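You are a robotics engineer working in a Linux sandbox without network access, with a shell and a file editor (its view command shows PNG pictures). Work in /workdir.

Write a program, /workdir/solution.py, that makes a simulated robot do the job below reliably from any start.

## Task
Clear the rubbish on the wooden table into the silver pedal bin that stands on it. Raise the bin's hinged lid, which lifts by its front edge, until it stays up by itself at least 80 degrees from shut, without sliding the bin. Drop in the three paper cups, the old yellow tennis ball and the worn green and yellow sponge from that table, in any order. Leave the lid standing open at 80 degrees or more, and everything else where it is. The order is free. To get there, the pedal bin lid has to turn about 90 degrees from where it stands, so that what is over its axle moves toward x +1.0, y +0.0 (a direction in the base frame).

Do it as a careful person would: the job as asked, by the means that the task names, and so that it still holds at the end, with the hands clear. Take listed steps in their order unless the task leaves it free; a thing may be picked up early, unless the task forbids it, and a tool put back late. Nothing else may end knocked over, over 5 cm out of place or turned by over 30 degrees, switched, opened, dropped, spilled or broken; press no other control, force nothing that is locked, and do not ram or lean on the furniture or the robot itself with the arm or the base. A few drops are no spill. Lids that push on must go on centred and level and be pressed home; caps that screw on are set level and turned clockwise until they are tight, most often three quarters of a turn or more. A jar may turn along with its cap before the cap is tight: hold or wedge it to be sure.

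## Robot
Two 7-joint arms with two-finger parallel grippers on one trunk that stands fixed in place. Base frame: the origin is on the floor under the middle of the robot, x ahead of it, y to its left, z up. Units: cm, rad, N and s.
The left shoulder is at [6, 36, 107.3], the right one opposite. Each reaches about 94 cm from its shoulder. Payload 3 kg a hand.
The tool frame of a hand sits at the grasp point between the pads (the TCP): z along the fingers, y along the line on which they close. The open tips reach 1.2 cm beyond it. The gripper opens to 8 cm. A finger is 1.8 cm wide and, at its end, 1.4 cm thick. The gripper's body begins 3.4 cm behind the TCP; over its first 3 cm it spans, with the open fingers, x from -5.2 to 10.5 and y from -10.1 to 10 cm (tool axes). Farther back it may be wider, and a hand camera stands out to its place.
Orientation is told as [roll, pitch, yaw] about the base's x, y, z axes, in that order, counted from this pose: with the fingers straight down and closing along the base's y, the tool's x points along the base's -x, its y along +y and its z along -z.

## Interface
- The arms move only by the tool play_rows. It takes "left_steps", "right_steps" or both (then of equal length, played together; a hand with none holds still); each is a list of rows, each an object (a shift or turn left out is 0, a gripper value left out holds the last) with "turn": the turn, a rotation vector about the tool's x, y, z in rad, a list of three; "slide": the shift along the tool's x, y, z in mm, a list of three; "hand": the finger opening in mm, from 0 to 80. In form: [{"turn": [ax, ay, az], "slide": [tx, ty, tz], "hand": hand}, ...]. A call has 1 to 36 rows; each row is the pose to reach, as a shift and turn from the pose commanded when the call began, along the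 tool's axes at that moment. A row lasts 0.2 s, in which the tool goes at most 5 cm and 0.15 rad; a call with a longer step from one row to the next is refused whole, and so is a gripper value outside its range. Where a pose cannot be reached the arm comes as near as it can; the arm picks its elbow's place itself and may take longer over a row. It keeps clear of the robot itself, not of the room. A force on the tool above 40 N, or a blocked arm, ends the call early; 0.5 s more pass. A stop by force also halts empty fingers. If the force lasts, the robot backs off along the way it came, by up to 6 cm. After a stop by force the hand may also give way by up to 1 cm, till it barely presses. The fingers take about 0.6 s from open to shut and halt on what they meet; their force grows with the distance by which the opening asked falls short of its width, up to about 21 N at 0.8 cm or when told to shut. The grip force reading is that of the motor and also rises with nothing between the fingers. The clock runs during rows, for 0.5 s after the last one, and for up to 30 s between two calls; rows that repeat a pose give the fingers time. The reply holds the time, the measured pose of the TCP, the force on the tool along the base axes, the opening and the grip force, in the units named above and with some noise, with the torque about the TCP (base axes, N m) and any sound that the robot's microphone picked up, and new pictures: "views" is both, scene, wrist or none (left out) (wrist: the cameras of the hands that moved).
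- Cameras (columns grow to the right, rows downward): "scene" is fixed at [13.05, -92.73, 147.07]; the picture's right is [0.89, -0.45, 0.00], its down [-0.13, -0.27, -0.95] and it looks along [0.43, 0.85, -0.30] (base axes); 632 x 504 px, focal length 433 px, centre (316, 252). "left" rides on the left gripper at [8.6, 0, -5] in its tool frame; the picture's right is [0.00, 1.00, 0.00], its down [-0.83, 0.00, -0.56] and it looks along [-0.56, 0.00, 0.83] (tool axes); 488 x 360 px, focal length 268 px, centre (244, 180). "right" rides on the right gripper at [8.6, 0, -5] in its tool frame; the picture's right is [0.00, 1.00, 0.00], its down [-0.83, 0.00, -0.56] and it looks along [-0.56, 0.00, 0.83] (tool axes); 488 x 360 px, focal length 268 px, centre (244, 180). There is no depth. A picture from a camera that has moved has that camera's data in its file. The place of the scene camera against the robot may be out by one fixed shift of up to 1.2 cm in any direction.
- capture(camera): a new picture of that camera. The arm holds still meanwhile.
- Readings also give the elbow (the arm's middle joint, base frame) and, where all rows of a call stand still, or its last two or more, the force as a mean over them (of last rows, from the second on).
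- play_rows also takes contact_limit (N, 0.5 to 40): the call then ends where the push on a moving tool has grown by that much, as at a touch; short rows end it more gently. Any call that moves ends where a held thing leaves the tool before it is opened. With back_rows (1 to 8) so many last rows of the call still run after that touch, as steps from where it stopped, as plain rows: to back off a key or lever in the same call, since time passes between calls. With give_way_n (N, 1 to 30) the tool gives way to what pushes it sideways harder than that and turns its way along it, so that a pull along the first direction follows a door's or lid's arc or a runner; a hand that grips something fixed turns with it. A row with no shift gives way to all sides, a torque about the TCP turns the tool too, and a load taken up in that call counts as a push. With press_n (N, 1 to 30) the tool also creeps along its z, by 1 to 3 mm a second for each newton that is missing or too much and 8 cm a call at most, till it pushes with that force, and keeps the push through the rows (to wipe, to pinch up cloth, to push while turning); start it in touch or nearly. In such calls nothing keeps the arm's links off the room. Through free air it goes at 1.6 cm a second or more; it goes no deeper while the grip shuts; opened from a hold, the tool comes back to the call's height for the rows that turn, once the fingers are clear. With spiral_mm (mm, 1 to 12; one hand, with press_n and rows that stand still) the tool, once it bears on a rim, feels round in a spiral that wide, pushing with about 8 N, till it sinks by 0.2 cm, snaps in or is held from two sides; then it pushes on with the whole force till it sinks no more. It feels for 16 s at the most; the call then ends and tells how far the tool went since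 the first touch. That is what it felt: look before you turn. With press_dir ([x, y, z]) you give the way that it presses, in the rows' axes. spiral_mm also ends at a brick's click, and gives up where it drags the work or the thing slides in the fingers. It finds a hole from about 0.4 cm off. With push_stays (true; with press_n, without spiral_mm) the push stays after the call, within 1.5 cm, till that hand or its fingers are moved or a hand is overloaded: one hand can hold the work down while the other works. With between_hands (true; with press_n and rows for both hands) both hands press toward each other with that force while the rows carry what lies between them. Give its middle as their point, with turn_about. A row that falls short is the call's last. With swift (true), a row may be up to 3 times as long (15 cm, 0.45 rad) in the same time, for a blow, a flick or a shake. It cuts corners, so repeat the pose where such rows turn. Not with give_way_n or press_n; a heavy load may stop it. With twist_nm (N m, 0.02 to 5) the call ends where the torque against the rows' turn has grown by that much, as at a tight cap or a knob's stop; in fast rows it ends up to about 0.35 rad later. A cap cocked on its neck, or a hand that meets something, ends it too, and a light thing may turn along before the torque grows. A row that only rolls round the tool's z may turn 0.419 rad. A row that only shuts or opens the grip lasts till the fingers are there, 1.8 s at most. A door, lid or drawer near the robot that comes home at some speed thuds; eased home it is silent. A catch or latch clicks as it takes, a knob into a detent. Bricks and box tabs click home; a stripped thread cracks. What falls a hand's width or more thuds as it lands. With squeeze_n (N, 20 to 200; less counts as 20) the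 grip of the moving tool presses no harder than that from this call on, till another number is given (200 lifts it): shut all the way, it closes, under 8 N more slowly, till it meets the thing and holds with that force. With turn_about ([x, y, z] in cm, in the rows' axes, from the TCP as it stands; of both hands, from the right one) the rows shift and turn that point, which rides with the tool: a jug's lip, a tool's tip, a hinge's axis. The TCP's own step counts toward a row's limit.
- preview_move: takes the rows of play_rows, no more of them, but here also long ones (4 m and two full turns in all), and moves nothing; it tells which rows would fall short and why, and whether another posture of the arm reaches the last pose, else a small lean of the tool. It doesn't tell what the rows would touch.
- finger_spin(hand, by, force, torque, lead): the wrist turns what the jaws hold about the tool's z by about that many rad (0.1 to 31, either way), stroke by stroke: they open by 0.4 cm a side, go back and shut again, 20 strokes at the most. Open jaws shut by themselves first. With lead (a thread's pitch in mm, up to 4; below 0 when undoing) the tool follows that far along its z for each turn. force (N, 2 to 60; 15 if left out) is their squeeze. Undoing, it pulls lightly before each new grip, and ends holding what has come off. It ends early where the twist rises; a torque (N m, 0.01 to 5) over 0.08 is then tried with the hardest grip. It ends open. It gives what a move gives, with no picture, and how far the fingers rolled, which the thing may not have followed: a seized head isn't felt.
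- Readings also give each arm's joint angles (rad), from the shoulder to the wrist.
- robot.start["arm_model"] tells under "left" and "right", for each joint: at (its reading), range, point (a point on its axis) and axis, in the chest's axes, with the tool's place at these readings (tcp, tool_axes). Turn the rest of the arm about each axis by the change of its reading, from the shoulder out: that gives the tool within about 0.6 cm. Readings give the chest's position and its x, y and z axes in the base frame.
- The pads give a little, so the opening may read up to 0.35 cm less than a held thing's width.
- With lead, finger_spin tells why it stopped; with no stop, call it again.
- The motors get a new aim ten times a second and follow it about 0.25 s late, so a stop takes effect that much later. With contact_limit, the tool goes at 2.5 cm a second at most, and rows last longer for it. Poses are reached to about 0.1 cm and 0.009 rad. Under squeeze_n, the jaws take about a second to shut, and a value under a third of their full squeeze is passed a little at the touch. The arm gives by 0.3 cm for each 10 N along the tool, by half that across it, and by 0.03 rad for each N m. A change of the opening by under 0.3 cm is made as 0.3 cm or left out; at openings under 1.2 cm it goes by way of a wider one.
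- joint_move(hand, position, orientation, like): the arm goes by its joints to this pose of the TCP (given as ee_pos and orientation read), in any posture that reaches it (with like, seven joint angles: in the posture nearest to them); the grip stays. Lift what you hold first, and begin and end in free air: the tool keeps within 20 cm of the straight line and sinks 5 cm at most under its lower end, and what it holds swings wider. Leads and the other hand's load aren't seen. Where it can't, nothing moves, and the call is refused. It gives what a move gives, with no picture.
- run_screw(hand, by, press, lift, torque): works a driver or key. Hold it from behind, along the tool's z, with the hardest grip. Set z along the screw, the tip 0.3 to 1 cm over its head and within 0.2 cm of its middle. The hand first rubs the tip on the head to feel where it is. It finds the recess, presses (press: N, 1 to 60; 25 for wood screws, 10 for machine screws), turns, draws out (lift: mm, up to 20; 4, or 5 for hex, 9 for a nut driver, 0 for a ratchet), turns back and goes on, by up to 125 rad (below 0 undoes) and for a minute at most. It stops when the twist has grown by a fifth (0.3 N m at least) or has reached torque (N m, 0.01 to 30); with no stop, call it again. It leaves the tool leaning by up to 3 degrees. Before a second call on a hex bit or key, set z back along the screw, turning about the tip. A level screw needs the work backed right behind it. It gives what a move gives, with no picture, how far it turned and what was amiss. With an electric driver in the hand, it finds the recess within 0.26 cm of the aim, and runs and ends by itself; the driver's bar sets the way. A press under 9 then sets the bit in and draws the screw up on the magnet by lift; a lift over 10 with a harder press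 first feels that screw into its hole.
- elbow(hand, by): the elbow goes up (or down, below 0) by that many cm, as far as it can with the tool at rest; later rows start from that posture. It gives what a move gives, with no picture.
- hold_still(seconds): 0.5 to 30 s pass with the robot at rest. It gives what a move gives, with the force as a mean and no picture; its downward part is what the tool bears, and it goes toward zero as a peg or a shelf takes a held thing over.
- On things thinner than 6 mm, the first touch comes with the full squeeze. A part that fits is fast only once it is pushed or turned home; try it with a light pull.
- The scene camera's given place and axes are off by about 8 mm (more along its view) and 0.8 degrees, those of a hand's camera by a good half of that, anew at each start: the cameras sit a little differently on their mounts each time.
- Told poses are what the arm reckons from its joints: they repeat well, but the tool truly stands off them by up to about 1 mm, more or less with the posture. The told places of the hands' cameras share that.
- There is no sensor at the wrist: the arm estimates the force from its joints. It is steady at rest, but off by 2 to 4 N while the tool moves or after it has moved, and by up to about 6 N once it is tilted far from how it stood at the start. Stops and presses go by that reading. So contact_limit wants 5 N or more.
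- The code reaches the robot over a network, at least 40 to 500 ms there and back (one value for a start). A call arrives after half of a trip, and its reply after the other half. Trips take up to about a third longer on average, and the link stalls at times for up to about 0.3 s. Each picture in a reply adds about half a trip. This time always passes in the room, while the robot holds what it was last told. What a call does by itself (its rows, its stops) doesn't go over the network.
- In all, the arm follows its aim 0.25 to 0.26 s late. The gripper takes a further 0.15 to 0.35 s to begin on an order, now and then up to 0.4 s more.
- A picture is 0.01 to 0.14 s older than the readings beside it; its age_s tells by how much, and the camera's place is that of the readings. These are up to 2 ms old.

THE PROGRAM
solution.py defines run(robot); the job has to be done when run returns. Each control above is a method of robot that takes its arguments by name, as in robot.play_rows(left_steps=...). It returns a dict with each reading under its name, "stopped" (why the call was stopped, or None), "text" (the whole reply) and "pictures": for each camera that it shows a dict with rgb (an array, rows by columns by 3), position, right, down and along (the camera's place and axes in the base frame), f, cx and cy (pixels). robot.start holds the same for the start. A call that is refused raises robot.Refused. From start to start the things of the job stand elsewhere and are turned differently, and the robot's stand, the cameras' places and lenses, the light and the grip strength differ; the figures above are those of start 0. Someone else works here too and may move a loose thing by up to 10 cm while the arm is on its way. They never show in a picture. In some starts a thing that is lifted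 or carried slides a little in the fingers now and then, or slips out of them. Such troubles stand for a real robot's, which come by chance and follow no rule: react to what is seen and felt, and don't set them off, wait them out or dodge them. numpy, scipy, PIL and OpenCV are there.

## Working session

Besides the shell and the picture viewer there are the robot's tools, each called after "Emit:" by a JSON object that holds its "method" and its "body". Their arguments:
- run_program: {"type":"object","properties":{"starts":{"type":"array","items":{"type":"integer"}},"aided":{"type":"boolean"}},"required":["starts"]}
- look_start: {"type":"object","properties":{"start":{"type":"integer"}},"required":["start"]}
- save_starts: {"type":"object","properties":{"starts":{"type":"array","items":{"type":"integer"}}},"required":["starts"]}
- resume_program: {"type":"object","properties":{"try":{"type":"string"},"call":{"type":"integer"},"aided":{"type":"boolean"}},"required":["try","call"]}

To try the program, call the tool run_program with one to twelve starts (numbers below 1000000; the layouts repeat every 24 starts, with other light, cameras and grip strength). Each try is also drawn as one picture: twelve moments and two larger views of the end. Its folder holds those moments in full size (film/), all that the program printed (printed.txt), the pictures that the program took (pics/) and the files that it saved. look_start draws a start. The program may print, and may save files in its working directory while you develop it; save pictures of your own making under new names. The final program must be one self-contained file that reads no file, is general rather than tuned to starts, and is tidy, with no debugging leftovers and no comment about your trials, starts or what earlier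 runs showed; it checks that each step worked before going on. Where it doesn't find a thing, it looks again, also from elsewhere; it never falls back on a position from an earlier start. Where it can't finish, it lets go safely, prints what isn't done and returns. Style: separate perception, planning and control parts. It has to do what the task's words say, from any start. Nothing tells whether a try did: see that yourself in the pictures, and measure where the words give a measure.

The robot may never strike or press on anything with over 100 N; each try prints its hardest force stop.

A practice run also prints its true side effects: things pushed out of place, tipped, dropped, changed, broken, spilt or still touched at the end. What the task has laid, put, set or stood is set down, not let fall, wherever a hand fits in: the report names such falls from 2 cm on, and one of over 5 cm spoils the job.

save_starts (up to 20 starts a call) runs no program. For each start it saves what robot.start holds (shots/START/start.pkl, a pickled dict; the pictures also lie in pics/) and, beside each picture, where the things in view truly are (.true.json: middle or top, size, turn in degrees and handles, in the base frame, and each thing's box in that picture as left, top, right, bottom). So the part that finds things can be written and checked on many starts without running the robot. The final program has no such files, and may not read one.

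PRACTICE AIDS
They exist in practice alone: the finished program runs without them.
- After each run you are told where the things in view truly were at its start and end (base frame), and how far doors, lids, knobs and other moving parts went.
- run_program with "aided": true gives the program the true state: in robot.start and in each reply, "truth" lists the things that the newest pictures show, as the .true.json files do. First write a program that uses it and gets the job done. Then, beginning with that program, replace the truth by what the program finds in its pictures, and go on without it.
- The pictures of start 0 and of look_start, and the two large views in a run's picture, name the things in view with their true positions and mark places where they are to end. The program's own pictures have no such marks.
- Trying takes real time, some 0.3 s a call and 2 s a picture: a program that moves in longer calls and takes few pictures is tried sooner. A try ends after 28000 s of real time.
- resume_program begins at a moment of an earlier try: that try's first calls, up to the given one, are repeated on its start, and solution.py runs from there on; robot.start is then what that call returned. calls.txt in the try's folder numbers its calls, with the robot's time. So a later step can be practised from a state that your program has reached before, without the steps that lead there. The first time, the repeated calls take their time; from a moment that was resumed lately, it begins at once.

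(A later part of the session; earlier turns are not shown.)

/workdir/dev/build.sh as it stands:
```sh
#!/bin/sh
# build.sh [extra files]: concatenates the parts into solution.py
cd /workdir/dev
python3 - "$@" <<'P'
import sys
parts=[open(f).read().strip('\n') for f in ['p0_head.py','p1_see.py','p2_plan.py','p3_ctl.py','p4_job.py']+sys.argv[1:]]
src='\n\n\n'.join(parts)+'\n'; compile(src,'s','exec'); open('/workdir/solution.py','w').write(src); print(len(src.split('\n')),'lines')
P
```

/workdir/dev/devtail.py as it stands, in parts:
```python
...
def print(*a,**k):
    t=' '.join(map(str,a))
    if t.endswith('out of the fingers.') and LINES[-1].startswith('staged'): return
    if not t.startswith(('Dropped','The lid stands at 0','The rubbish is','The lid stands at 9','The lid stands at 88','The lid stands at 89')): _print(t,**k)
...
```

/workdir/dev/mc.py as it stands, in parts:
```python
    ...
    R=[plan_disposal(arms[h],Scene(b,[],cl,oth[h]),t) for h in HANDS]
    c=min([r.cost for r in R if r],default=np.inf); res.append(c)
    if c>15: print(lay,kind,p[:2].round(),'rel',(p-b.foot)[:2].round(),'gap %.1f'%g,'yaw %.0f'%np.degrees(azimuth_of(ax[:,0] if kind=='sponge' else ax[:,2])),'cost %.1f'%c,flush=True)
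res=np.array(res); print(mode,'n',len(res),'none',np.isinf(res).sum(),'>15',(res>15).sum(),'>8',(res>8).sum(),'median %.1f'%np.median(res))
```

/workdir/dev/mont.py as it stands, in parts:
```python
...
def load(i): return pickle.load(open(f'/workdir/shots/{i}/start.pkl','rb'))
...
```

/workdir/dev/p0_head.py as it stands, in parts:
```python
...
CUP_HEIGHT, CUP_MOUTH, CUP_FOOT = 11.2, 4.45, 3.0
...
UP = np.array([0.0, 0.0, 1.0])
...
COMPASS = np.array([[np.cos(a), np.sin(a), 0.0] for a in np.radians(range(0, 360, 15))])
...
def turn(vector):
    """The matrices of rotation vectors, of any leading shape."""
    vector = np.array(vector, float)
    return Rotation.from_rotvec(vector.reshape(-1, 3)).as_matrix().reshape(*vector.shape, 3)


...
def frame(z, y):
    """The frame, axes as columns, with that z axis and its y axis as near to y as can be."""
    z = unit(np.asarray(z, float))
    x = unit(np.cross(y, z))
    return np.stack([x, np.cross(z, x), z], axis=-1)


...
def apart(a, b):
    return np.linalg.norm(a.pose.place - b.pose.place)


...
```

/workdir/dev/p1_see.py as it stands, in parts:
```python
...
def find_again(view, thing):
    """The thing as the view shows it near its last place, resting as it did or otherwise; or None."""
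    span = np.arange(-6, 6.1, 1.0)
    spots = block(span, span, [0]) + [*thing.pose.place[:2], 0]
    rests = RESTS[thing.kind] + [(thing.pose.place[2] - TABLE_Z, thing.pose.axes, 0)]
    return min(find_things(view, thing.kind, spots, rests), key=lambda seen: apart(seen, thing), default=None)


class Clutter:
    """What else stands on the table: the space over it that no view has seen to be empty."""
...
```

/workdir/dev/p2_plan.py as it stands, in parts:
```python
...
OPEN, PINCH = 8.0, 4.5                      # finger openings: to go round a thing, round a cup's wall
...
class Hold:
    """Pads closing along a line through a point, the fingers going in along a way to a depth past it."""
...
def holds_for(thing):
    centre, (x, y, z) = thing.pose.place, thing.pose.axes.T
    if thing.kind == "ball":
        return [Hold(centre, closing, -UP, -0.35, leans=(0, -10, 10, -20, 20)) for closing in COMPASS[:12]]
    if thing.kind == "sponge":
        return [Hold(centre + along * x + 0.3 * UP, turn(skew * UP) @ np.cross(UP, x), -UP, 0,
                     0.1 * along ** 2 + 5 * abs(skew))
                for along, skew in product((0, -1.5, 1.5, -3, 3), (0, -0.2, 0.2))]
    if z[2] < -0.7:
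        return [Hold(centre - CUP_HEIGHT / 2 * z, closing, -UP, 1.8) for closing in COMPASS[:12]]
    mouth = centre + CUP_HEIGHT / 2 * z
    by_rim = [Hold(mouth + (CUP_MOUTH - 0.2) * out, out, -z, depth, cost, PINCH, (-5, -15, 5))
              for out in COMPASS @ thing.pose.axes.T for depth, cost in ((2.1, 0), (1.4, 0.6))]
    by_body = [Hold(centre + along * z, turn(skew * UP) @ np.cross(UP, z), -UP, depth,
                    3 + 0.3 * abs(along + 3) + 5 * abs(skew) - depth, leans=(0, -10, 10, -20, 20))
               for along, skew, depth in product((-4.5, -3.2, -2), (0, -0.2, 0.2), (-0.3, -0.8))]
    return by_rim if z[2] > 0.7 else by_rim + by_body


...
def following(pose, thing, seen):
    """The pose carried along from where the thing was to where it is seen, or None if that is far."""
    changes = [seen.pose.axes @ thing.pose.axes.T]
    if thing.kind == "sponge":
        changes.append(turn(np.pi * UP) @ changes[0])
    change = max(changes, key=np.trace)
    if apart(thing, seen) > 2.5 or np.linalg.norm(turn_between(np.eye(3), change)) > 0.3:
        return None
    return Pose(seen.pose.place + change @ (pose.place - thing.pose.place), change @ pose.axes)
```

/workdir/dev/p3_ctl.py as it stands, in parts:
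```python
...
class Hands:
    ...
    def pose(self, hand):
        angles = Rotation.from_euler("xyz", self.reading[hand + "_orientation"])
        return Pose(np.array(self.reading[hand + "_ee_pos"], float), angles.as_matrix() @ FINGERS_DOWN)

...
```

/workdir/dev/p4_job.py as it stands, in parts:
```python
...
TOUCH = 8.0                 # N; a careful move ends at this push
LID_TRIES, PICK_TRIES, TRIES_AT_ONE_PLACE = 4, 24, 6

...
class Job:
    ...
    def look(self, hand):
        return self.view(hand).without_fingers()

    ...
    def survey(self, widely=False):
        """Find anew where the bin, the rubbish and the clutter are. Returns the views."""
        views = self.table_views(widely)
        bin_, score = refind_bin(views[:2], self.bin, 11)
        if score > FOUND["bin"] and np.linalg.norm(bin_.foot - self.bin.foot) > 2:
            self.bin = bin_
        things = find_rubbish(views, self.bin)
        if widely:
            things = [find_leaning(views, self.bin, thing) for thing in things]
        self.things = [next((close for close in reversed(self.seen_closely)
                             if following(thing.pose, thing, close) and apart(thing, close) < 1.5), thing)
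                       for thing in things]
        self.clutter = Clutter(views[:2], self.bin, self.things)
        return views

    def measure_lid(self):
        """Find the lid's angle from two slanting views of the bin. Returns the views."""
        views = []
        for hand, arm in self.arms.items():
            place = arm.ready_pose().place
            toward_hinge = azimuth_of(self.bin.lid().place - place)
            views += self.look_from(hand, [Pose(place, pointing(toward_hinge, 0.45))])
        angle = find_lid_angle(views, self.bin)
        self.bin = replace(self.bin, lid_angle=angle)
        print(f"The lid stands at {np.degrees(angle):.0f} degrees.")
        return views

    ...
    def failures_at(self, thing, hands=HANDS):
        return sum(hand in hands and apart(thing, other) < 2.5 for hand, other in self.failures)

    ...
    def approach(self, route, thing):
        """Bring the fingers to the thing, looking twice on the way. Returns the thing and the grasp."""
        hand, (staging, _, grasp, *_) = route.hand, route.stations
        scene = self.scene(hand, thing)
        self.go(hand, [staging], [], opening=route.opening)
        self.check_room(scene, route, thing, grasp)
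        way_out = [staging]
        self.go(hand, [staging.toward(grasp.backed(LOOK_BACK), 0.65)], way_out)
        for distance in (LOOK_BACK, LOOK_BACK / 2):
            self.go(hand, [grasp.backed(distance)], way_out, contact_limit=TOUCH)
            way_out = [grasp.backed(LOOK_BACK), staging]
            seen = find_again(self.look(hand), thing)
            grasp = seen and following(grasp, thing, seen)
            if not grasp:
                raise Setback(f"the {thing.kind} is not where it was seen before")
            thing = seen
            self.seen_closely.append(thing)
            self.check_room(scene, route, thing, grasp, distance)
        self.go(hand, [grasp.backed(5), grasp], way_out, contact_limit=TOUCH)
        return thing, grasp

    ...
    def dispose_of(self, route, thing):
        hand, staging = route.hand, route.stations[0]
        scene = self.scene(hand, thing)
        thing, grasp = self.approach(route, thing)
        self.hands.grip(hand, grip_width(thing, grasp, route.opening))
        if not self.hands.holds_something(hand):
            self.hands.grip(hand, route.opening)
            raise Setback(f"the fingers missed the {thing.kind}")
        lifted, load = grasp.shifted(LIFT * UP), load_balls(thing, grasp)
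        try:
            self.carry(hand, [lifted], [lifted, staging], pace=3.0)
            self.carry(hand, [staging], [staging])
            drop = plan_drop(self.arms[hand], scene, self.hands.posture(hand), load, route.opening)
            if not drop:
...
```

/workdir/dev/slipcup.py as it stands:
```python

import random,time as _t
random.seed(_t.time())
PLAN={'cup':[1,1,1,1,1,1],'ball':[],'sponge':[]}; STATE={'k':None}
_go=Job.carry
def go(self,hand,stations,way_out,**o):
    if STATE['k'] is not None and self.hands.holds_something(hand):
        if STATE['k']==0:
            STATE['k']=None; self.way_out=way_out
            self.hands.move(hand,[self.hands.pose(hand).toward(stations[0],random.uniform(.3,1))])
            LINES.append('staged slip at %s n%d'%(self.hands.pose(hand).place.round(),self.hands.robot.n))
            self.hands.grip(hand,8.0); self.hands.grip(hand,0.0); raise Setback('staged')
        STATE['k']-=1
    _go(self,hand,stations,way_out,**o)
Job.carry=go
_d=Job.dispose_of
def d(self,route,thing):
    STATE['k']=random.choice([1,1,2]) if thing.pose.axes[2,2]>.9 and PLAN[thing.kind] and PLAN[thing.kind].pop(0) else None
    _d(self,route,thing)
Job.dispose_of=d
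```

```bash
cd /workdir/dev; cp p4_job.py p4_v4.py; python3 - <<'E'
s=open('p2_plan.py').read()
old=s[s.index('    changes = [seen.pose.axes @ thing.pose.axes.T]'):s.index('    if apart(thing, seen) > 2.5')]
new='''    was, now = thing.pose.axes, seen.pose.axes
    alike = [now, turn(np.pi * UP) @ now] if thing.kind == "sponge" else [frame(now[:, 2], was[:, 1])]
    change = max((axes @ was.T for axes in alike), key=np.trace)
'''
s=s.replace(old,new); open('p2_plan.py','w').write(s)

s=open('p4_job.py').read()
old=s[s.index('        self.things = [next((close for close'):s.index('        self.clutter = Clutter(views[:2]')]
s=s.replace(old,'        self.things = [self.surest_sighting(thing) for thing in things]\n')
old='''    def measure_lid(self):'''
new='''    def surest_sighting(self, thing):
        """The last close sighting of a thing, if it agrees with the survey's or fits better."""
        for close in reversed(self.seen_closely):
            if (close.kind == thing.kind and apart(thing, close) < SAME_PLACE
                    and (following(thing.pose, thing, close) or close.score > thing.score)):
                return close
        return thing

    def forget(self, thing):
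        self.seen_closely = [close for close in self.seen_closely if apart(thing, close) > SAME_PLACE]

    def look_closely(self, hand, thing):
        self.forget(thing)
        seen = find_again(self.look(hand), thing)
        if seen:
            self.seen_closely.append(seen)
        return seen

    def measure_lid(self):'''
s=s.replace(old,new)
s=s.replace('''            seen = find_again(self.look(hand), thing)
            grasp =''','''            seen = self.look_closely(hand, thing)
            grasp =''')
s=s.replace('''            self.seen_closely.append(thing)
''','')
s=s.replace('''        thing, grasp = self.approach(route, thing)
''','''        thing, grasp = self.approach(route, thing)
        self.forget(thing)
''')
s=s.replace('''hand in hands and apart(thing, other) < 2.5 for''','''hand in hands and apart(thing, other) < SAME_PLACE for''')
s=s.replace('''LID_TRIES, PICK''','''SAME_PLACE = 3.0            # sightings closer than this are of one thing at one place
LID_TRIES, PICK''',1)
open('p4_job.py','w').write(s)
E
diff p4_v4.py p4_job.py; tail -12 p2_plan.py; ./build.sh devtail.py slipcup.py; grep -n "" /workdir/runs/037_start206/calls.txt | sed -n '236,246p'
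```

```text
5a6
> SAME_PLACE = 3.0            # sightings closer than this are of one thing at one place
135,137c136
<         self.things = [next((close for close in reversed(self.seen_closely)
<                              if following(thing.pose, thing, close) and apart(thing, close) < 1.5), thing)
<                        for thing in things]
---
>         self.things = [self.surest_sighting(thing) for thing in things]
140a140,157
>     def surest_sighting(self, thing):
>         """The last close sighting of a thing, if it agrees with the survey's or fits better."""
>         for close in reversed(self.seen_closely):
>             if (close.kind == thing.kind and apart(thing, close) < SAME_PLACE
>                     and (following(thing.pose, thing, close) or close.score > thing.score)):
>                 return close
>         return thing
> 
>     def forget(self, thing):
>         self.seen_closely = [close for close in self.seen_closely if apart(thing, close) > SAME_PLACE]
> 
>     def look_closely(self, hand, thing):
>         self.forget(thing)
>         seen = find_again(self.look(hand), thing)
>         if seen:
>             self.seen_closely.append(seen)
>         return seen
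> 
208c225
<         return sum(hand in hands and apart(thing, other) < 2.5 for hand, other in self.failures)
---
>         return sum(hand in hands and apart(thing, other) < SAME_PLACE for hand, other in self.failures)
232c249
<             seen = find_again(self.look(hand), thing)
---
>             seen = self.look_closely(hand, thing)
237d253
<             self.seen_closely.append(thing)
253a270
>         self.forget(thing)
            return replace(route, cost=route.cost + drop.cost)
    return None


def following(pose, thing, seen):
    """The pose carried along from where the thing was to where it is seen, or None if that is far."""
    was, now = thing.pose.axes, seen.pose.axes
    alike = [now, turn(np.pi * UP) @ now] if thing.kind == "sponge" else [frame(now[:, 2], was[:, 1])]
    change = max((axes @ was.T for axes in alike), key=np.trace)
    if apart(thing, seen) > 2.5 or np.linalg.norm(turn_between(np.eye(3), change)) > 0.3:
        return None
    return Pose(seen.pose.place + change @ (pose.place - thing.pose.place), change @ pose.axes)
1452 lines
236:236 616.5 s play_rows
237:237 618.3 s play_rows
238:238 620.5 s play_rows
239:239 621.5 s play_rows
240:240 623.6 s play_rows
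241:241 631.4 s play_rows
242:242 633.3 s joint_move
243:243 633.5 s capture
244:244 633.7 s capture
245:245 635.6 s play_rows
246:246 635.7 s capture
```

```bash
cd /workdir/dev; ./build.sh devtail.py
```

```text
1431 lines
```

Emit:
{"method": "resume_program", "body": {"try": "037_start206", "call": 242, "aided": true}}

```text
start 206: the program ran to its end; ended at 826 s after 86 calls; force stops 0; side effects: none; picture: runs/038_start206/film.png
truly, at the start (base frame, cm): pedal bin lid middle [64.9, -10.0, 112.3], turned to -0.0 degrees (shut 0.0, open 94.0); paper cup middle [56.1, -31.8, 81.6], turned -81.0 degrees; pedal bin middle [65.0, -10.0, 93.2], turned -90.0 degrees; paper cup middle [54.2, 10.6, 81.6], turned -32.0 degrees; paper cup middle [88.9, -28.0, 81.6], turned 80.0 degrees; tennis ball middle [70.1, 13.5, 79.3], turned 27.0 degrees; sponge middle [53.6, 25.7, 77.6]
truly, at the end (base frame, cm): pedal bin lid middle [78.8, -10.0, 123.5], turned to 89.3 degrees (shut 0.0, open 94.0); pedal bin middle [65.0, -10.0, 93.2], turned -90.0 degrees
truly, parts that move: pedal bin lid turns from 0 (shut) to 94 (open) degrees: -0 at the start, -0 to 89.3 on the way, 89.3 at the end; pedal turns from 0 (shut) to 6 (open) degrees: -0 at the start, -0 to -0 on the way, -0 at the end; table box left latch turns from 0 (shut) to 150 (open) degrees: 148 at the start, 148 to 148 on the way, 148 at the end; table box carry handle turns from 0 (shut) to 92 (open) degrees: -0 at the start, -0 to -0 on the way, -0 at the end
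Setback: the cup is not where it was seen before.
   cup [ 39.5 -24.7] up-1.0 s0.94/0.78 d0.7 right c1.3 n48 tilt10 o8.0
   [49 play_rows] stopped in row 2 (right hand): the held thing left the tool; the commanded pose is now the  ['cup [ 39.5 -24.7] up-1.0 s0.94/0.78 d0.7 right c1.3 n48 tilt10 o8.0']
Not done: a cup is no longer on the table but was not seen to go into the bin; a cup is no longer on the table but was not seen to go into the bin; a ball is no longer on the table but was not seen to go into the bin; a sponge is no longer on the table but was not seen to go into the bin.
```

```bash
cd /workdir/dev; ./build.sh devtail.py slipcup.py
```

```text
1452 lines
```

Emit:
{"method": "run_program", "body": {"starts": [209,210,211,216,217,218,222,229], "aided": true}}

```text
start 209: the program ran to its end; ended at 987 s after 340 calls; force stops 0; side effects: none; picture: runs/039_start209/film.png
truly, at the start (base frame, cm): pedal bin lid middle [59.9, 10.0, 112.3], turned to -0.0 degrees (shut 0.0, open 94.0); paper cup middle [47.5, -21.9, 81.6], turned 85.0 degrees; pedal bin middle [60.0, 10.0, 93.2], turned -90.0 degrees; paper cup middle [51.6, 40.4, 81.6], turned -93.0 degrees; paper cup middle [59.6, -18.7, 81.6], turned -177.0 degrees; tennis ball middle [64.2, 40.8, 79.3], turned 95.0 degrees; sponge middle [34.4, 11.9, 77.6]
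truly, at the end (base frame, cm): pedal bin lid middle [73.9, 10.0, 123.5], turned to 89.7 degrees (shut 0.0, open 94.0); pedal bin middle [60.0, 10.0, 93.2], turned -90.0 degrees
truly, parts that move: pedal bin lid turns from 0 (shut) to 94 (open) degrees: -0 at the start, -0 to 89.7 on the way, 89.7 at the end; pedal turns from 0 (shut) to 6 (open) degrees: -0 at the start, -0 to -0 on the way, -0 at the end; table box left latch turns from 0 (shut) to 150 (open) degrees: 148 at the start, 148 to 148 on the way, 148 at the end; table box carry handle turns from 0 (shut) to 92 (open) degrees: -0 at the start, -0 to -0 on the way, -0 at the end; table box right latch turns from 0 (shut) to 150 (open) degrees: 148 at the start, 148 to 148 on the way, 148 at the end
   cup [40.9 -6.7] up0.1 s0.98/0.73 d0.4 right c1.8 n262 tilt52 o4.5
   ball [64.2 40.8] up1.0 s0.23/0.93 d0.2 left c17.5 n284 tilt22 o8.0
Not done: a cup is no longer on the table but was not seen to go into the bin.

start 210: the program ran to its end; ended at 761 s after 320 calls; force stops 0; side effects: none; picture: runs/039_start210/film.png
truly, at the start (base frame, cm): pedal bin lid middle [59.9, 15.0, 112.3], turned to -0.0 degrees (shut 0.0, open 94.0); paper cup middle [50.7, -9.0, 81.6], turned -170.0 degrees; pedal bin middle [60.0, 15.0, 93.2], turned -90.0 degrees; paper cup middle [47.9, 42.0, 81.6], turned 77.0 degrees; paper cup middle [68.8, -7.0, 81.6], turned 38.0 degrees; tennis ball middle [82.2, 40.9, 79.3], turned -101.0 degrees; sponge middle [26.6, 23.4, 77.6]
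truly, at the end (base frame, cm): pedal bin lid middle [73.8, 15.0, 123.5], turned to 89.7 degrees (shut 0.0, open 94.0); pedal bin middle [60.0, 15.0, 93.2], turned -90.0 degrees
truly, parts that move: pedal bin lid turns from 0 (shut) to 94 (open) degrees: -0 at the start, -0 to 89.7 on the way, 89.7 at the end; pedal turns from 0 (shut) to 6 (open) degrees: -0 at the start, -0 to -0 on the way, -0 at the end; table box left latch turns from 0 (shut) to 150 (open) degrees: 148 at the start, 148 to 148 on the way, 148 at the end; table box carry handle turns from 0 (shut) to 92 (open) degrees: -0 at the start, -0 to -0 on the way, -0 at the end
   cup [41.4 -4.7] up0.1 s1.00/0.96 d0.2 right c2.0 n262 tilt52 o4.5
Not done: a cup is no longer on the table but was not seen to go into the bin; a cup is no longer on the table but was not seen to go into the bin.

start 211: the program ran to its end; ended at 748 s after 281 calls; force stops 0; side effects: none; picture: runs/039_start211/film.png
truly, at the start (base frame, cm): pedal bin lid middle [59.9, -5.0, 112.3], turned to -0.0 degrees (shut 0.0, open 94.0); paper cup middle [68.9, -29.7, 81.6], turned -51.0 degrees; pedal bin middle [60.0, -5.0, 93.2], turned -90.0 degrees; paper cup middle [45.9, 26.9, 81.6], turned 160.0 degrees; paper cup middle [83.5, -23.5, 81.6], turned -83.0 degrees; tennis ball middle [60.6, 21.6, 79.3], turned 22.0 degrees; sponge middle [28.9, 26.6, 77.6]
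truly, at the end (base frame, cm): pedal bin lid middle [74.0, -5.0, 123.5], turned to 90.4 degrees (shut 0.0, open 94.0); pedal bin middle [60.0, -5.0, 93.2], turned -90.0 degrees; paper cup middle [99.2, -2.4, 79.7], turned 126.0 degrees
truly, parts that move: pedal bin lid turns from 0 (shut) to 94 (open) degrees: -0 at the start, -0 to 90.4 on the way, 90.4 at the end; pedal turns from 0 (shut) to 6 (open) degrees: -0 at the start, -0 to -0 on the way, -0 at the end; table box left latch turns from 0 (shut) to 150 (open) degrees: 148 at the start, 148 to 148.2 on the way, 148.2 at the end; table box carry handle turns from 0 (shut) to 92 (open) degrees: -0 at the start, -0 to -0 on the way, -0 at the end
The lid stands at 1 degrees.
   cup [37.1  6.6] up0.1 s0.98/0.98 d0.7 left c2.4 n98 tilt43 o4.5
   cup [ 74.7 -30.6] up0.1 s0.92/0.65 d0.8 right c6.2 n242 tilt14 o8.0
   [247 play_rows] stopped in row 6 (right hand): the held thing left the tool; the commanded pose is now the  ['cup [ 74.7 -30.6] up0.1 s0.92/0.65 d0.8 right c6.2 n242 tilt14 o8.0']
Not done: a cup is still on the table.

start 216: the program ran to its end; ended at 832 s after 347 calls; force stops 0; side effects: none; picture: runs/039_start216/film.png
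truly, at the start (base frame, cm): pedal bin lid middle [74.9, -10.0, 112.3], turned to -0.0 degrees (shut 0.0, open 94.0); paper cup middle [65.1, -37.1, 81.6], turned -116.0 degrees; pedal bin middle [75.0, -10.0, 93.2], turned -90.0 degrees; paper cup middle [60.1, 23.6, 81.6], turned 112.0 degrees; paper cup middle [79.7, -35.8, 81.6], turned -142.0 degrees; tennis ball middle [78.4, 22.4, 79.3], turned 37.0 degrees; sponge middle [47.1, 26.5, 77.6]
truly, at the end (base frame, cm): pedal bin lid middle [90.2, -9.5, 123.4], turned to 94.0 degrees (shut 0.0, open 94.0); pedal bin middle [75.5, -8.8, 93.2], turned -93.0 degrees
truly, parts that move: pedal bin lid turns from 0 (shut) to 94 (open) degrees: -0 at the start, -0 to 94 on the way, 94 at the end; pedal turns from 0 (shut) to 6 (open) degrees: -0 at the start, -0 to -0 on the way, -0 at the end; table box left latch turns from 0 (shut) to 150 (open) degrees: 148 at the start, 148 to 148 on the way, 148 at the end; table box carry handle turns from 0 (shut) to 92 (open) degrees: -0 at the start, -0 to -0 on the way, -0 at the end
   [66 play_rows] stopped in row 7 (right hand): the held thing left the tool; the commanded pose is now the  ['cup [60.3 23.5] up1.0 s0.84/0.90 d0.3 right c0.9 n64 tilt21 o4.5']
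Setback: the cup slipped out of the fingers.
   cup [ 45.3 -10.3] up0.1 s0.90/0.69 d0.3 right c4.9 n226 tilt22 o8.0

start 217: the program ran to its end; ended at 731 s after 290 calls; force stops 0; side effects: none; picture: runs/039_start217/film.png
truly, at the start (base frame, cm): pedal bin lid middle [64.9, 10.0, 112.3], turned to -0.0 degrees (shut 0.0, open 94.0); paper cup middle [70.5, -18.7, 81.6], turned 103.0 degrees; pedal bin middle [65.0, 10.0, 93.2], turned -90.0 degrees; paper cup middle [72.9, 37.2, 81.6], turned 85.0 degrees; paper cup middle [83.8, -1.3, 81.6], turned 83.0 degrees; tennis ball middle [84.6, 35.8, 79.3], turned 122.0 degrees; sponge middle [36.2, 23.2, 77.6]
truly, at the end (base frame, cm): pedal bin lid middle [78.6, 10.0, 123.5], turned to 88.5 degrees (shut 0.0, open 94.0); pedal bin middle [65.0, 10.0, 93.2], turned -90.0 degrees
truly, parts that move: pedal bin lid turns from 0 (shut) to 94 (open) degrees: -0 at the start, -0 to 88.5 on the way, 88.5 at the end; pedal turns from 0 (shut) to 6 (open) degrees: -0 at the start, -0 to -0 on the way, -0 at the end; table box left latch turns from 0 (shut) to 150 (open) degrees: 148 at the start, 148 to 148 on the way, 148 at the end; table box carry handle turns from 0 (shut) to 92 (open) degrees: -0 at the start, -0 to -0 on the way, -0 at the end; table box right latch turns from 0 (shut) to 150 (open) degrees: 148 at the start, 148 to 148 on the way, 148 at the end
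   cup [ 42.7 -23.1] up0.1 s0.81/0.91 d0.5 left c4.7 n99 tilt49 o4.5
   cup [73. 37.] up1.0 s0.76/0.80 d0.6 left c6.3 n121 tilt30 o4.5
   cup [56.8 28.1] up0.1 s0.73/0.89 d0.9 left c3.4 n156 tilt55 o4.5
   cup [ 54.4 -13.5] up0.1 s0.90/0.80 d0.3 right c5.1 n233 tilt0 o8.0
   [235 play_rows] stopped in row 1 (right hand): the held thing left the tool; the commanded pose is now the  ['cup [ 54.4 -13.5] up0.1 s0.90/0.80 d0.3 right c5.1 n233 tilt0 o8.0']
   [238 play_rows] stopped in row 9 (right hand): the held thing left the tool; the commanded pose is now the  ['cup [ 54.4 -13.5] up0.1 s0.90/0.80 d0.3 right c5.1 n233 tilt0 o8.0']
Setback: the cup slipped out of the fingers.
   cup [ 53.9 -15.9] up0.1 s0.89/0.93 d0.2 left c5.4 n268 tilt10 o8.0
   [270 play_rows] stopped in row 1 (left hand): the held thing left the tool; the commanded pose is now the   ['cup [ 53.9 -15.9] up0.1 s0.89/0.93 d0.2 left c5.4 n268 tilt10 o8.0']

start 218: the program ran to its end; ended at 600 s after 251 calls; force stops 0; side effects: none; picture: runs/039_start218/film.png
truly, at the start (base frame, cm): pedal bin lid middle [59.9, -15.0, 112.3], turned to -0.0 degrees (shut 0.0, open 94.0); paper cup middle [51.0, -34.0, 81.6], turned -11.0 degrees; pedal bin middle [60.0, -15.0, 93.2], turned -90.0 degrees; paper cup middle [49.3, 12.9, 81.6], turned -114.0 degrees; paper cup middle [84.0, -34.6, 81.6], turned -9.0 degrees; tennis ball middle [72.4, 7.6, 79.3], turned -105.0 degrees; sponge middle [32.9, 12.4, 77.6]
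truly, at the end (base frame, cm): pedal bin lid middle [73.8, -15.0, 123.5], turned to 89.6 degrees (shut 0.0, open 94.0); paper cup middle [64.3, -16.7, 84.8], turned -43.0 degrees; pedal bin middle [60.0, -15.0, 93.2], turned -90.0 degrees; paper cup middle [61.6, -9.0, 86.6], turned -37.0 degrees
truly, parts that move: pedal bin lid turns from 0 (shut) to 94 (open) degrees: -0 at the start, -0 to 89.6 on the way, 89.6 at the end; pedal turns from 0 (shut) to 6 (open) degrees: -0 at the start, -0 to -0 on the way, -0 at the end; table box left latch turns from 0 (shut) to 150 (open) degrees: 148 at the start, 148 to 148 on the way, 148 at the end; table box carry handle turns from 0 (shut) to 92 (open) degrees: -0 at the start, -0 to -0 on the way, -0 at the end
   cup [ 46.4 -29.3] up0.1 s0.91/0.97 d0.6 right c4.2 n131 tilt34 o4.5
   cup [50.8  2.5] up0.1 s0.88/0.57 d0.7 left c4.2 n153 tilt10 o8.0
   cup [ 70.3 -42.5] up0.1 s0.88/0.90 d0.6 right c13.3 n230 tilt14 o8.0
   [231 play_rows] stopped in row 2 (right hand): the held thing left the tool; the commanded pose is now the  ['cup [ 70.3 -42.5] up0.1 s0.88/0.90 d0.6 right c13.3 n230 tilt14 o8.0']

start 222: the program ran to its end; ended at 798 s after 313 calls; force stops 0; side effects: none; picture: runs/039_start222/film.png
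truly, at the start (base frame, cm): pedal bin lid middle [69.9, 10.0, 112.3], turned to -0.0 degrees (shut 0.0, open 94.0); paper cup middle [61.2, -10.7, 81.6], turned 87.0 degrees; pedal bin middle [70.0, 10.0, 93.2], turned -90.0 degrees; paper cup middle [55.6, 40.3, 81.6], turned -175.0 degrees; paper cup middle [83.8, -9.9, 81.6], turned 150.0 degrees; tennis ball middle [84.0, 29.1, 79.3], turned 72.0 degrees; sponge middle [38.9, 24.5, 77.6]
truly, at the end (base frame, cm): pedal bin lid middle [83.7, 10.0, 123.5], turned to 88.9 degrees (shut 0.0, open 94.0); pedal bin middle [70.0, 10.0, 93.2], turned -90.0 degrees
truly, parts that move: pedal bin lid turns from 0 (shut) to 94 (open) degrees: -0 at the start, -0 to 88.9 on the way, 88.9 at the end; pedal turns from 0 (shut) to 6 (open) degrees: -0 at the start, -0 to -0 on the way, -0 at the end; table box left latch turns from 0 (shut) to 150 (open) degrees: 148 at the start, 148 to 148 on the way, 148 at the end; table box carry handle turns from 0 (shut) to 92 (open) degrees: -0 at the start, -0 to -0 on the way, -0 at the end
   cup [44.  40.2] up0.1 s0.96/0.83 d0.8 left c4.9 n98 tilt10 o8.0
   cup [36.9  4.1] up0.1 s0.97/0.89 d0.4 left c1.9 n276 tilt52 o4.5
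Not done: a cup is no longer on the table but was not seen to go into the bin.

start 229: the program ran to its end; ended at 918 s after 345 calls; force stops 0; side effects: none; picture: runs/039_start229/film.png
truly, at the start (base frame, cm): pedal bin lid middle [74.9, 5.0, 112.3], turned to -0.0 degrees (shut 0.0, open 94.0); paper cup middle [61.5, -26.2, 81.6], turned -25.0 degrees; pedal bin middle [75.0, 5.0, 93.2], turned -90.0 degrees; paper cup middle [87.4, 28.7, 81.6], turned 47.0 degrees; paper cup middle [76.0, -21.3, 81.6], turned -119.0 degrees; tennis ball middle [61.4, 41.0, 79.3], turned 49.0 degrees; sponge middle [53.8, 11.8, 77.6]
truly, at the end (base frame, cm): pedal bin lid middle [88.8, 5.0, 123.5], turned to 89.4 degrees (shut 0.0, open 94.0); pedal bin middle [75.0, 5.0, 93.2], turned -90.0 degrees
truly, parts that move: pedal bin lid turns from 0 (shut) to 94 (open) degrees: -0 at the start, -0 to 89.4 on the way, 89.4 at the end; pedal turns from 0 (shut) to 6 (open) degrees: -0 at the start, -0 to -0 on the way, -0 at the end; table box left latch turns from 0 (shut) to 150 (open) degrees: 148 at the start, 148 to 148 on the way, 148 at the end; table box right latch turns from 0 (shut) to 150 (open) degrees: 148 at the start, 148 to 148 on the way, 148 at the end; table box carry handle turns from 0 (shut) to 92 (open) degrees: -0 at the start, -0 to -0 on the way, -0 at the end
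   sponge [53.9 11.8] up1.0 s0.88/0.99 d0.7 left c8.7 n43 tilt20 o8.0
Setback: the cup is not where it was seen before.
   cup [ 66.5 -20.3] up0.1 s0.61/0.62 d0.4 right c13.7 n180 tilt22 o8.0
   [182 play_rows] stopped in row 3 (right hand): the held thing left the tool; the commanded pose is now the  ['cup [ 66.5 -20.3] up0.1 s0.61/0.62 d0.4 right c13.7 n180 tilt22 o8.0']
Setback: the cup slipped out of the fingers.
   cup [60.  -8.4] up0.1 s0.85/0.91 d0.3 left c2.4 n212 tilt43 o4.5
   cup [55.6 20.1] up0.1 s0.95/0.86 d0.6 right c3.1 n270 tilt40 o4.5
   cup [44.1  0.7] up-1.0 s0.85/0.95 d0.3 left c0.7 n324 tilt0 o8.0
   [326 play_rows] stopped in row 1 (left hand): the held thing left the tool; the commanded pose is now the   ['cup [44.1  0.7] up-1.0 s0.85/0.95 d0.3 left c0.7 n324 tilt0 o8.0']
```

```bash
cd /workdir/runs/039_start216; cat lines.txt; cat printed.txt; cd /workdir/dev; python3 - <<'E'
import pickle
L=pickle.load(open('/workdir/runs/039_start216/log.pkl','rb'))
last=None
for l in L:
    t=l['truth']
    if not t: continue
    it=t if isinstance(t,list) else sum(t.values(),[]) if isinstance(t,dict) else t
    s=[(x.get('name'),x.get('middle'),x.get('turn'),x.get('turned_to')) for x in it if 'bin' in str(x.get('name'))] if isinstance(it[0],dict) else it
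    if s!=last: print(l['n'],l['tag'],str(s)[:300])
    last=s
E
```

```text
bin [ 74.8 -10.2] [75.1 -9.9] -0.1 right
POST dq0.05 gap12.1/12.1 sh0.99 sw0.7
sponge [47.  26.5] up1.0 s0.92/0.98 d0.2 right c1.4 n43 tilt10 o8.0
POST dq0.02 gap13.8/13.8 sh0.98 sw0.0
cup [60.3 23.5] up1.0 s0.84/0.90 d0.3 right c0.9 n64 tilt21 o4.5
POST dq0.02 gap18.1/18.2 sh0.99 sw0.7
cup [57.  23.5] up1.0 s0.85/0.73 d0.4 right c0.7 n95 tilt11 o4.5
staged slip at [ 52.  14. 108.] n98
POST dq0.02 gap14.6/14.8 sh0.98 sw0.5
cup [52.2 15.7] up1.0 s0.87/0.81 d0.4 right c0.7 n129 tilt5 o4.5
staged slip at [ 49.   8. 111.] n132
POST dq0.01 gap12.9/13.1 sh0.79 sw0.0
cup [49.4  9.6] up1.0 s0.86/0.82 d0.2 right c0.7 n161 tilt5 o4.5
staged slip at [ 55.  -4. 125.] n165
POST dq0.05 gap9.8/10.0 sh0.75 sw0.0
cup [54.6 -1.1] up1.0 s0.84/0.75 d0.1 right c0.7 n195 tilt5 o4.5
staged slip at [ 49.  -4. 120.] n198
POST dq0.05 gap13.8/13.4 sh0.90 sw0.0
cup [ 45.3 -10.3] up0.1 s0.90/0.69 d0.3 right c4.9 n226 tilt22 o8.0
POST dq0.07 gap8.9/8.5 sh0.77 sw-0.5
cup [ 65. -37.] up1.0 s0.76/0.71 d0.2 right c1.1 n248 tilt5 o4.5
staged slip at [ 64. -22. 125.] n252
POST dq0.03 gap4.0/3.8 sh1.00 sw-0.5
cup [ 65.7 -23.6] up1.0 s0.72/0.70 d0.1 right c2.0 n283 tilt40 o4.5
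POST dq0.03 gap7.9/7.9 sh0.97 sw0.7
ball [78.3 22.3] up1.0 s0.64/0.83 d0.4 left c2.2 n305 tilt20 o8.0
POST dq0.08 gap4.9/4.3 sh0.70 sw-0.5
cup [ 79.7 -35.6] up1.0 s0.74/0.53 d0.3 right c1.7 n327 tilt5 o4.5
   [66 play_rows] stopped in row 7 (right hand): the held thing left the tool; the commanded pose is now the  ['cup [60.3 23.5] up1.0 s0.84/0.90 d0.3 right c0.9 n64 tilt21 o4.5']
Setback: the cup slipped out of the fingers.
   cup [ 45.3 -10.3] up0.1 s0.90/0.69 d0.3 right c4.9 n226 tilt22 o8.0
1 cal [('pedal bin lid', None, None, None), ('pedal bin', None, None, None)]
```

View /workdir/runs/039_start216/film.png

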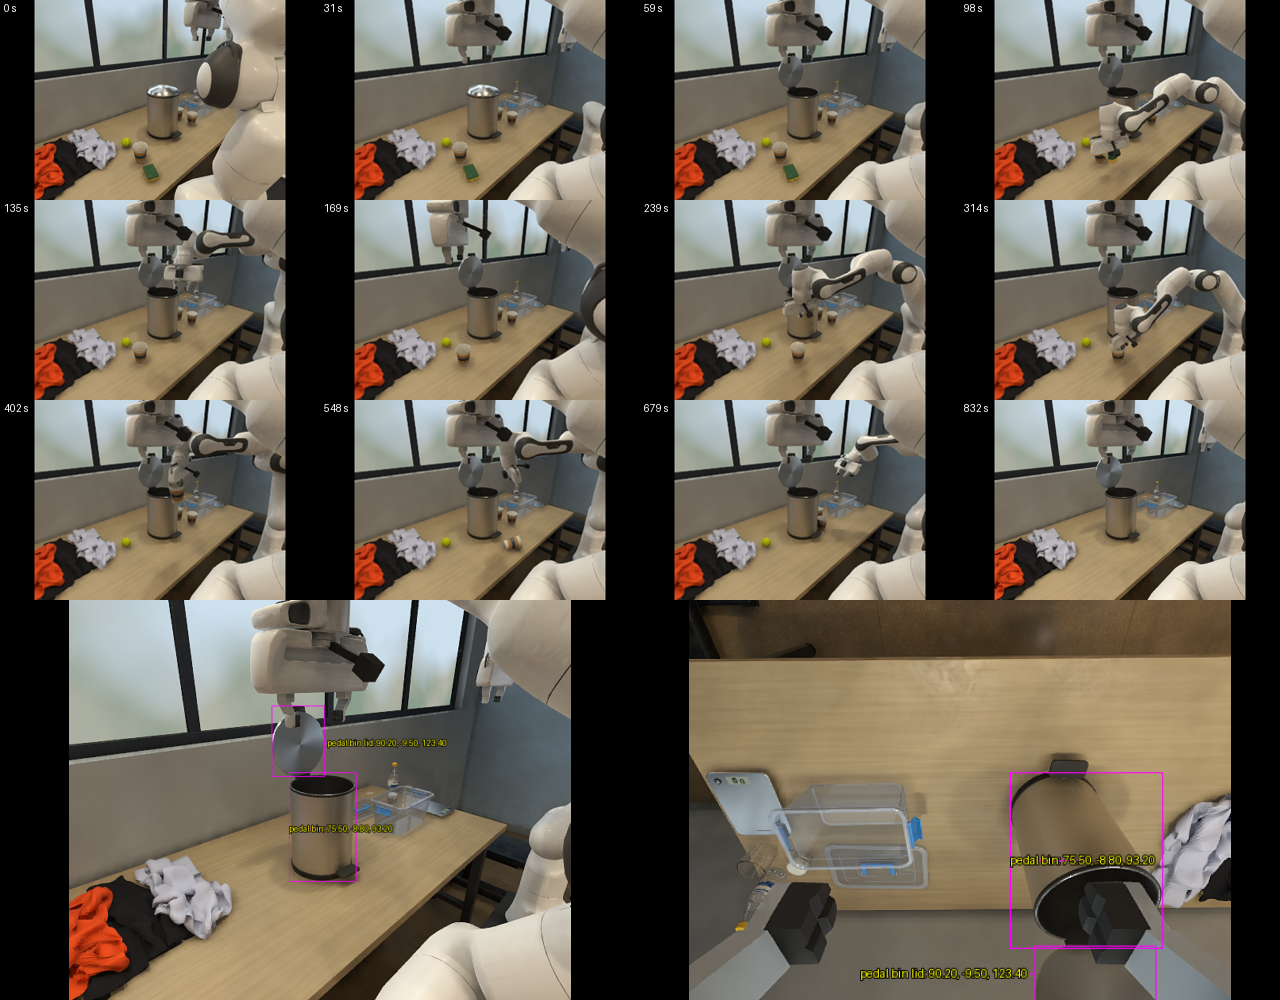

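```bash
cd /workdir/dev; python3 - <<'E'
import pickle
L=pickle.load(open('/workdir/runs/039_start216/log.pkl','rb'))
last=None
for l in L:
    s=[{k:v for k,v in x.items() if k not in('box','size','size_cm','name') and 'box' not in k} for x in l['truth'] if x['name']=='pedal bin']
    s=str(s)[:160]
    if s!=last and s!='[]': print(l['n'],l['tag'],s); last=s
for l in L:
    if 278<=l['n']<=283: print(l['n'],l['pos'],l['ori'],[{k:v for k,v in x.items() if 'box' not in k} for x in l['truth'] if 'cup' in x['name']])
E
sed -n '277,290p' /workdir/runs/039_start216/rd.txt
```

```text
1 cal [{'centre': [75.0, -10.0, 93.2], 'yaw': -90.0, 'tilt': 0, 'foot_top_z': [76.0, 110.5]}]
296 survey [{'centre': [75.5, -8.8, 93.2], 'yaw': -93.0, 'tilt': 0, 'foot_top_z': [76.0, 110.5]}]
280 [58.98, -29.01, 95.54] [-0.108, -0.698, 1.377] [{'name': 'paper cup', 'centre': [65.6, -23.5, 81.6], 'size': [9.0, 8.8, 11.2], 'yaw': -104.0, 'tilt': 0, 'foot_top_z': [76.0, 87.2]}, {'name': 'paper cup', 'centre': [80.0, -8.6, 82.0], 'size': [9.0, 8.8, 11.2], 'yaw': 118.0, 'tilt': 83, 'foot_top_z': [76.1, 88.0]}, {'name': 'paper cup', 'centre': [79.7, -35.8, 81.6], 'size': [9.0, 8.8, 11.2], 'yaw': -142.0, 'tilt': 0, 'foot_top_z': [76.0, 87.2]}]
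282 [60.5, -25.15, 90.48] [-0.115, -0.693, 1.383] [{'name': 'paper cup', 'centre': [65.6, -23.5, 81.6], 'size': [9.0, 8.8, 11.2], 'yaw': -104.0, 'tilt': 0, 'foot_top_z': [76.0, 87.2]}, {'name': 'paper cup', 'centre': [80.0, -8.6, 82.0], 'size': [9.0, 8.8, 11.2], 'yaw': 118.0, 'tilt': 83, 'foot_top_z': [76.1, 88.0]}, {'name': 'paper cup', 'centre': [79.7, -35.8, 81.6], 'size': [9.0, 8.8, 11.2], 'yaw': -142.0, 'tilt': 0, 'foot_top_z': [76.0, 87.2]}]
277 play_rows t679.2 45.0 L [ 31.   36.  142.3] w8.00 f0.0 R [ 54.7 -27.5 124.5] w4.49 f0.1 
278 play_rows t681.2  L [ 31.   36.  142.3] w8.00 f0.1 R [ 57.5 -28.4 105.7] w4.49 f0.2 
279 play_rows t685.9  L [ 31.   36.  142.3] w8.00 f0.3 R [ 59.  -29.   95.5] w4.49 f0.0 
280 capture t685.9  L [ 31.   36.  142.3] w8.00 f0.3 R [ 59.  -29.   95.5] w4.49 f0.0 
281 play_rows t689.8  L [ 31.   36.  142.3] w8.00 f0.1 R [ 60.5 -25.2  90.5] w4.49 f0.2 
282 capture t689.8  L [ 31.   36.  142.3] w8.00 f0.1 R [ 60.5 -25.2  90.5] w4.49 f0.2 
283 play_rows t694.0  L [ 31.   36.  142.3] w8.00 f0.2 R [ 62.2 -21.2  85.7] w4.49 f0.1 
284 play_rows t695.3 0.0 L [ 31.   36.  142.3] w8.00 f0.1 R [ 62.2 -21.4  85.8] w0.44 f29.1 
285 play_rows t697.3  L [ 31.   36.  142.3] w8.00 f0.1 R [ 62.1 -21.3  98.4] w0.43 f28.8 
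286 play_rows t699.9  L [ 31.   36.  142.3] w8.00 f0.0 R [ 54.6 -27.3 124.5] w0.42 f29.0 
287 play_rows t701.9  L [ 31.   36.  142.3] w8.00 f0.0 R [ 61.6  -9.4 124.7] w0.43 f29.2 
288 play_rows t704.1  L [ 31.   36.  142.3] w8.00 f0.0 R [ 70.   -6.1 114.3] w0.43 f28.6 
289 play_rows t704.9  L [ 31.   36.  142.3] w8.00 f0.1 R [ 70.   -6.1 114.2] w0.43 f29.4 
290 play_rows t706.4 45.0 L [ 31.   36.  142.3] w8.00 f0.1 R [ 70.   -6.2 114.2] w4.54 f0.0 thud
```

```bash
cd /workdir/dev; python3 - <<'E'
s=open('p2_plan.py').read()
old=s[s.index('    if z[2] < -0.7:'):s.index('    by_body = [')]
new='''    end = CUP_HEIGHT / 2 - 1.3
    if z[2] < -0.7:
        return [Hold(centre - end * z, closing, -UP, 0.5) for closing in COMPASS[:12]]
    by_rim = [Hold(centre + end * z + (CUP_MOUTH - 0.3) * out, out, -z, depth, cost, PINCH, (-5, -15, 5))
              for out in COMPASS @ thing.pose.axes.T for depth, cost in ((0.8, 0), (0.0, 0.6))]
'''
s=s.replace(old,new); open('p2_plan.py','w').write(s)
s=open('mc.py').read()
s=s.replace("res.append(c)\n","res.append(c); best=min([r for r in R if r],key=lambda r:r.cost,default=None); OP.append(best.opening if best else 0)\n").replace("res=[]\n","res=[];OP=[]\n")+"print('rim',OP.count(4.5),'open',OP.count(8.0))\n"
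open('mc.py','w').write(s)
E
sed 's/0.3 \* abs(along + 3) + 5/3 + 0.3 * abs(along + 3) + 5/' p2_v4.py > p2_tmp.py
(python3 mc.py lying 2 100 | tail -2 > o1.txt &  P2=p2_tmp.py python3 mc.py lying 2 100 | tail -2 > o2.txt; wait; cat o1.txt o2.txt); ./build.sh devtail.py; sed -n '252,260p' /workdir/runs/039_start216/calls.txt
```

```text
lying n 100 none 6 >15 14 >8 30 median 5.7
rim 30 open 64
lying n 100 none 7 >15 14 >8 30 median 5.6
rim 33 open 60
1431 lines
252 618.9 s play_rows
253 620.7 s play_rows
254 622.4 s play_rows
255 623.4 s play_rows
256 625.0 s play_rows
257 628.2 s play_rows
258 629.5 s joint_move
259 629.6 s capture
260 629.7 s capture
```

Emit:
{"method": "resume_program", "body": {"try": "039_start216", "call": 258, "aided": true}}

```text
start 216: the program ran to its end; ended at 856 s after 102 calls; force stops 0; side effects: none; picture: runs/040_start216/film.png
truly, at the start (base frame, cm): pedal bin lid middle [74.9, -10.0, 112.3], turned to -0.0 degrees (shut 0.0, open 94.0); paper cup middle [65.1, -37.1, 81.6], turned -116.0 degrees; pedal bin middle [75.0, -10.0, 93.2], turned -90.0 degrees; paper cup middle [60.1, 23.6, 81.6], turned 112.0 degrees; paper cup middle [79.7, -35.8, 81.6], turned -142.0 degrees; tennis ball middle [78.4, 22.4, 79.3], turned 37.0 degrees; sponge middle [47.1, 26.5, 77.6]
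truly, at the end (base frame, cm): pedal bin lid middle [90.2, -9.5, 123.4], turned to 94.0 degrees (shut 0.0, open 94.0); pedal bin middle [75.5, -9.4, 93.2], turned -90.0 degrees
truly, parts that move: pedal bin lid turns from 0 (shut) to 94 (open) degrees: -0 at the start, -0 to 94 on the way, 94 at the end; pedal turns from 0 (shut) to 6 (open) degrees: -0 at the start, -0 to -0 on the way, -0 at the end; table box left latch turns from 0 (shut) to 150 (open) degrees: 148 at the start, 148 to 148 on the way, 148 at the end; table box carry handle turns from 0 (shut) to 92 (open) degrees: -0 at the start, -0 to -0 on the way, -0 at the end
The lid stands at 100 degrees.
Not done: a cup is no longer on the table but was not seen to go into the bin; a sponge is no longer on the table but was not seen to go into the bin.
```

```bash
cd /workdir/dev; cat > g5.py <<'E'
import pickle,sys
d='/workdir/runs/'+sys.argv[1]
L=pickle.load(open(d+'/log.pkl','rb'))
last=None
for l in L:
    s=str([(x['centre'],x.get('yaw'),x.get('tilt')) for x in l['truth'] if x['name'].startswith('pedal bin')])
    if s!=last and s!='[]': print(l['n'],l['tag'],s); last=s
    if l['tag']=='look': print('   ',l['n'],l['pos'],l['ori'])
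print(open(d+'/lines.txt').read())
E
python3 g5.py 040_start216; sed -n '22,42p' /workdir/runs/040_start216/rd.txt; head -3 /workdir/runs/040_start216/calls.txt
```

```text
1 cal [([88.7, -10.0, 123.5], None, None), ([75.0, -10.0, 93.2], -90.0, 0)]
    21 [58.73, -29.63, 95.29] [-0.117, -0.698, 1.388]
    23 [60.38, -26.22, 90.2] [-0.11, -0.691, 1.373]
37 survey [([90.2, -9.5, 123.4], None, None), ([75.5, -9.4, 93.2], -90.0, 0)]
    43 [76.06, 18.55, 91.93] [0.0, -0.347, 1.045]
    45 [77.29, 20.34, 85.73] [0.0, -0.347, 1.045]
    64 [74.61, -37.2, 98.01] [0.087, -0.002, -1.312]
    66 [75.34, -36.72, 91.59] [0.087, -0.002, -1.312]
POST dq0.11 gap15.9/16.0 sh0.97 sw0.7
cup [ 65.7 -23.6] up1.0 s0.68/0.65 d0.3 right c2.7 n24 tilt40 o4.5
POST dq0.03 gap7.9/7.9 sh0.97 sw0.7
ball [78.4 22.3] up1.0 s0.66/0.83 d0.3 left c1.9 n46 tilt20 o8.0
POST dq0.03 gap3.6/3.2 sh0.98 sw0.0
cup [ 79.8 -35.6] up1.0 s0.75/0.68 d0.2 right c1.3 n67 tilt5 o4.5

22 play_rows t667.5  L [ 31.   35.9 142.4] w8.00 f0.0 R [ 60.4 -26.2  90.2] w4.49 f0.0 
23 capture t667.5  L [ 31.   35.9 142.4] w8.00 f0.0 R [ 60.4 -26.2  90.2] w4.49 f0.0 
24 play_rows t672.0  L [ 31.   35.9 142.4] w8.00 f0.1 R [ 61.8 -22.   85.3] w4.49 f0.0 
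25 play_rows t673.3 0.0 L [ 30.9  35.9 142.4] w8.00 f0.0 R [ 61.8 -22.2  85.5] w0.60 f28.4 
26 play_rows t675.3  L [ 31.   35.9 142.4] w8.00 f0.1 R [ 61.8 -21.9  98. ] w0.48 f28.7 
27 play_rows t677.9  L [ 31.   35.9 142.4] w8.00 f0.0 R [ 54.5 -28.2 124.6] w0.48 f28.8 
28 play_rows t681.2  L [ 31.   35.9 142.4] w8.00 f0.0 R [ 64.9  -8.7 124.7] w0.48 f28.8 
29 play_rows t683.3  L [ 31.   35.9 142.4] w8.00 f0.0 R [ 73.4  -5.5 114.2] w0.48 f29.5 
30 play_rows t684.1  L [ 31.   35.9 142.4] w8.00 f0.1 R [ 73.3  -5.4 114.3] w0.48 f28.6 
31 play_rows t685.5 45.0 L [ 31.   35.9 142.4] w8.00 f0.1 R [ 73.3  -5.4 114.4] w4.48 f0.1 thud
32 play_rows t686.9  L [ 31.   35.9 142.4] w8.00 f0.1 R [ 73.3  -5.5 124.6] w4.48 f0.1 
33 play_rows t688.4 0.0 L [ 31.   35.9 142.4] w8.00 f0.0 R [ 73.3  -5.6 124.6] w0.00 f20.0 
34 play_rows t692.2  L [ 31.   35.9 142.4] w8.00 f0.3 R [ 54.4 -28.4 124.5] w0.00 f19.6 
35 play_rows t696.4 80.0 L [ 31.   35.9 142.4] w8.00 f0.0 R [ 31.  -36.1 142.4] w8.00 f0.2 
36 joint_move t698.3  L [ 31.   35.9 142.4] w8.00 f0.1 R [ 31.  -36.  142.3] w8.00 f0.1 
37 capture t698.3  L [ 31.   35.9 142.4] w8.00 f0.1 R [ 31.  -36.  142.3] w8.00 f0.1 
38 capture t698.3  L [ 31.   35.9 142.4] w8.00 f0.1 R [ 31.  -36.  142.3] w8.00 f0.1 
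39 joint_move t707.2  L [ 31.   36.  142.3] w8.00 f0.0 R [ 31.  -36.  142.3] w8.00 f0.1 
40 play_rows t710.3 80.0 L [ 63.   25.2 124.4] w8.00 f0.0 R [ 31.  -36.  142.3] w8.00 f0.2 
41 play_rows t712.5  L [ 71.6  21.  103.3] w8.00 f0.0 R [ 31.  -36.  142.3] w8.00 f0.1 
42 play_rows t718.1  L [76.1 18.6 91.9] w8.00 f0.0 R [ 31.  -36.  142.3] w8.00 f0.1 
1 0.1 s capture
2 2.5 s play_rows
3 4.0 s joint_move
```

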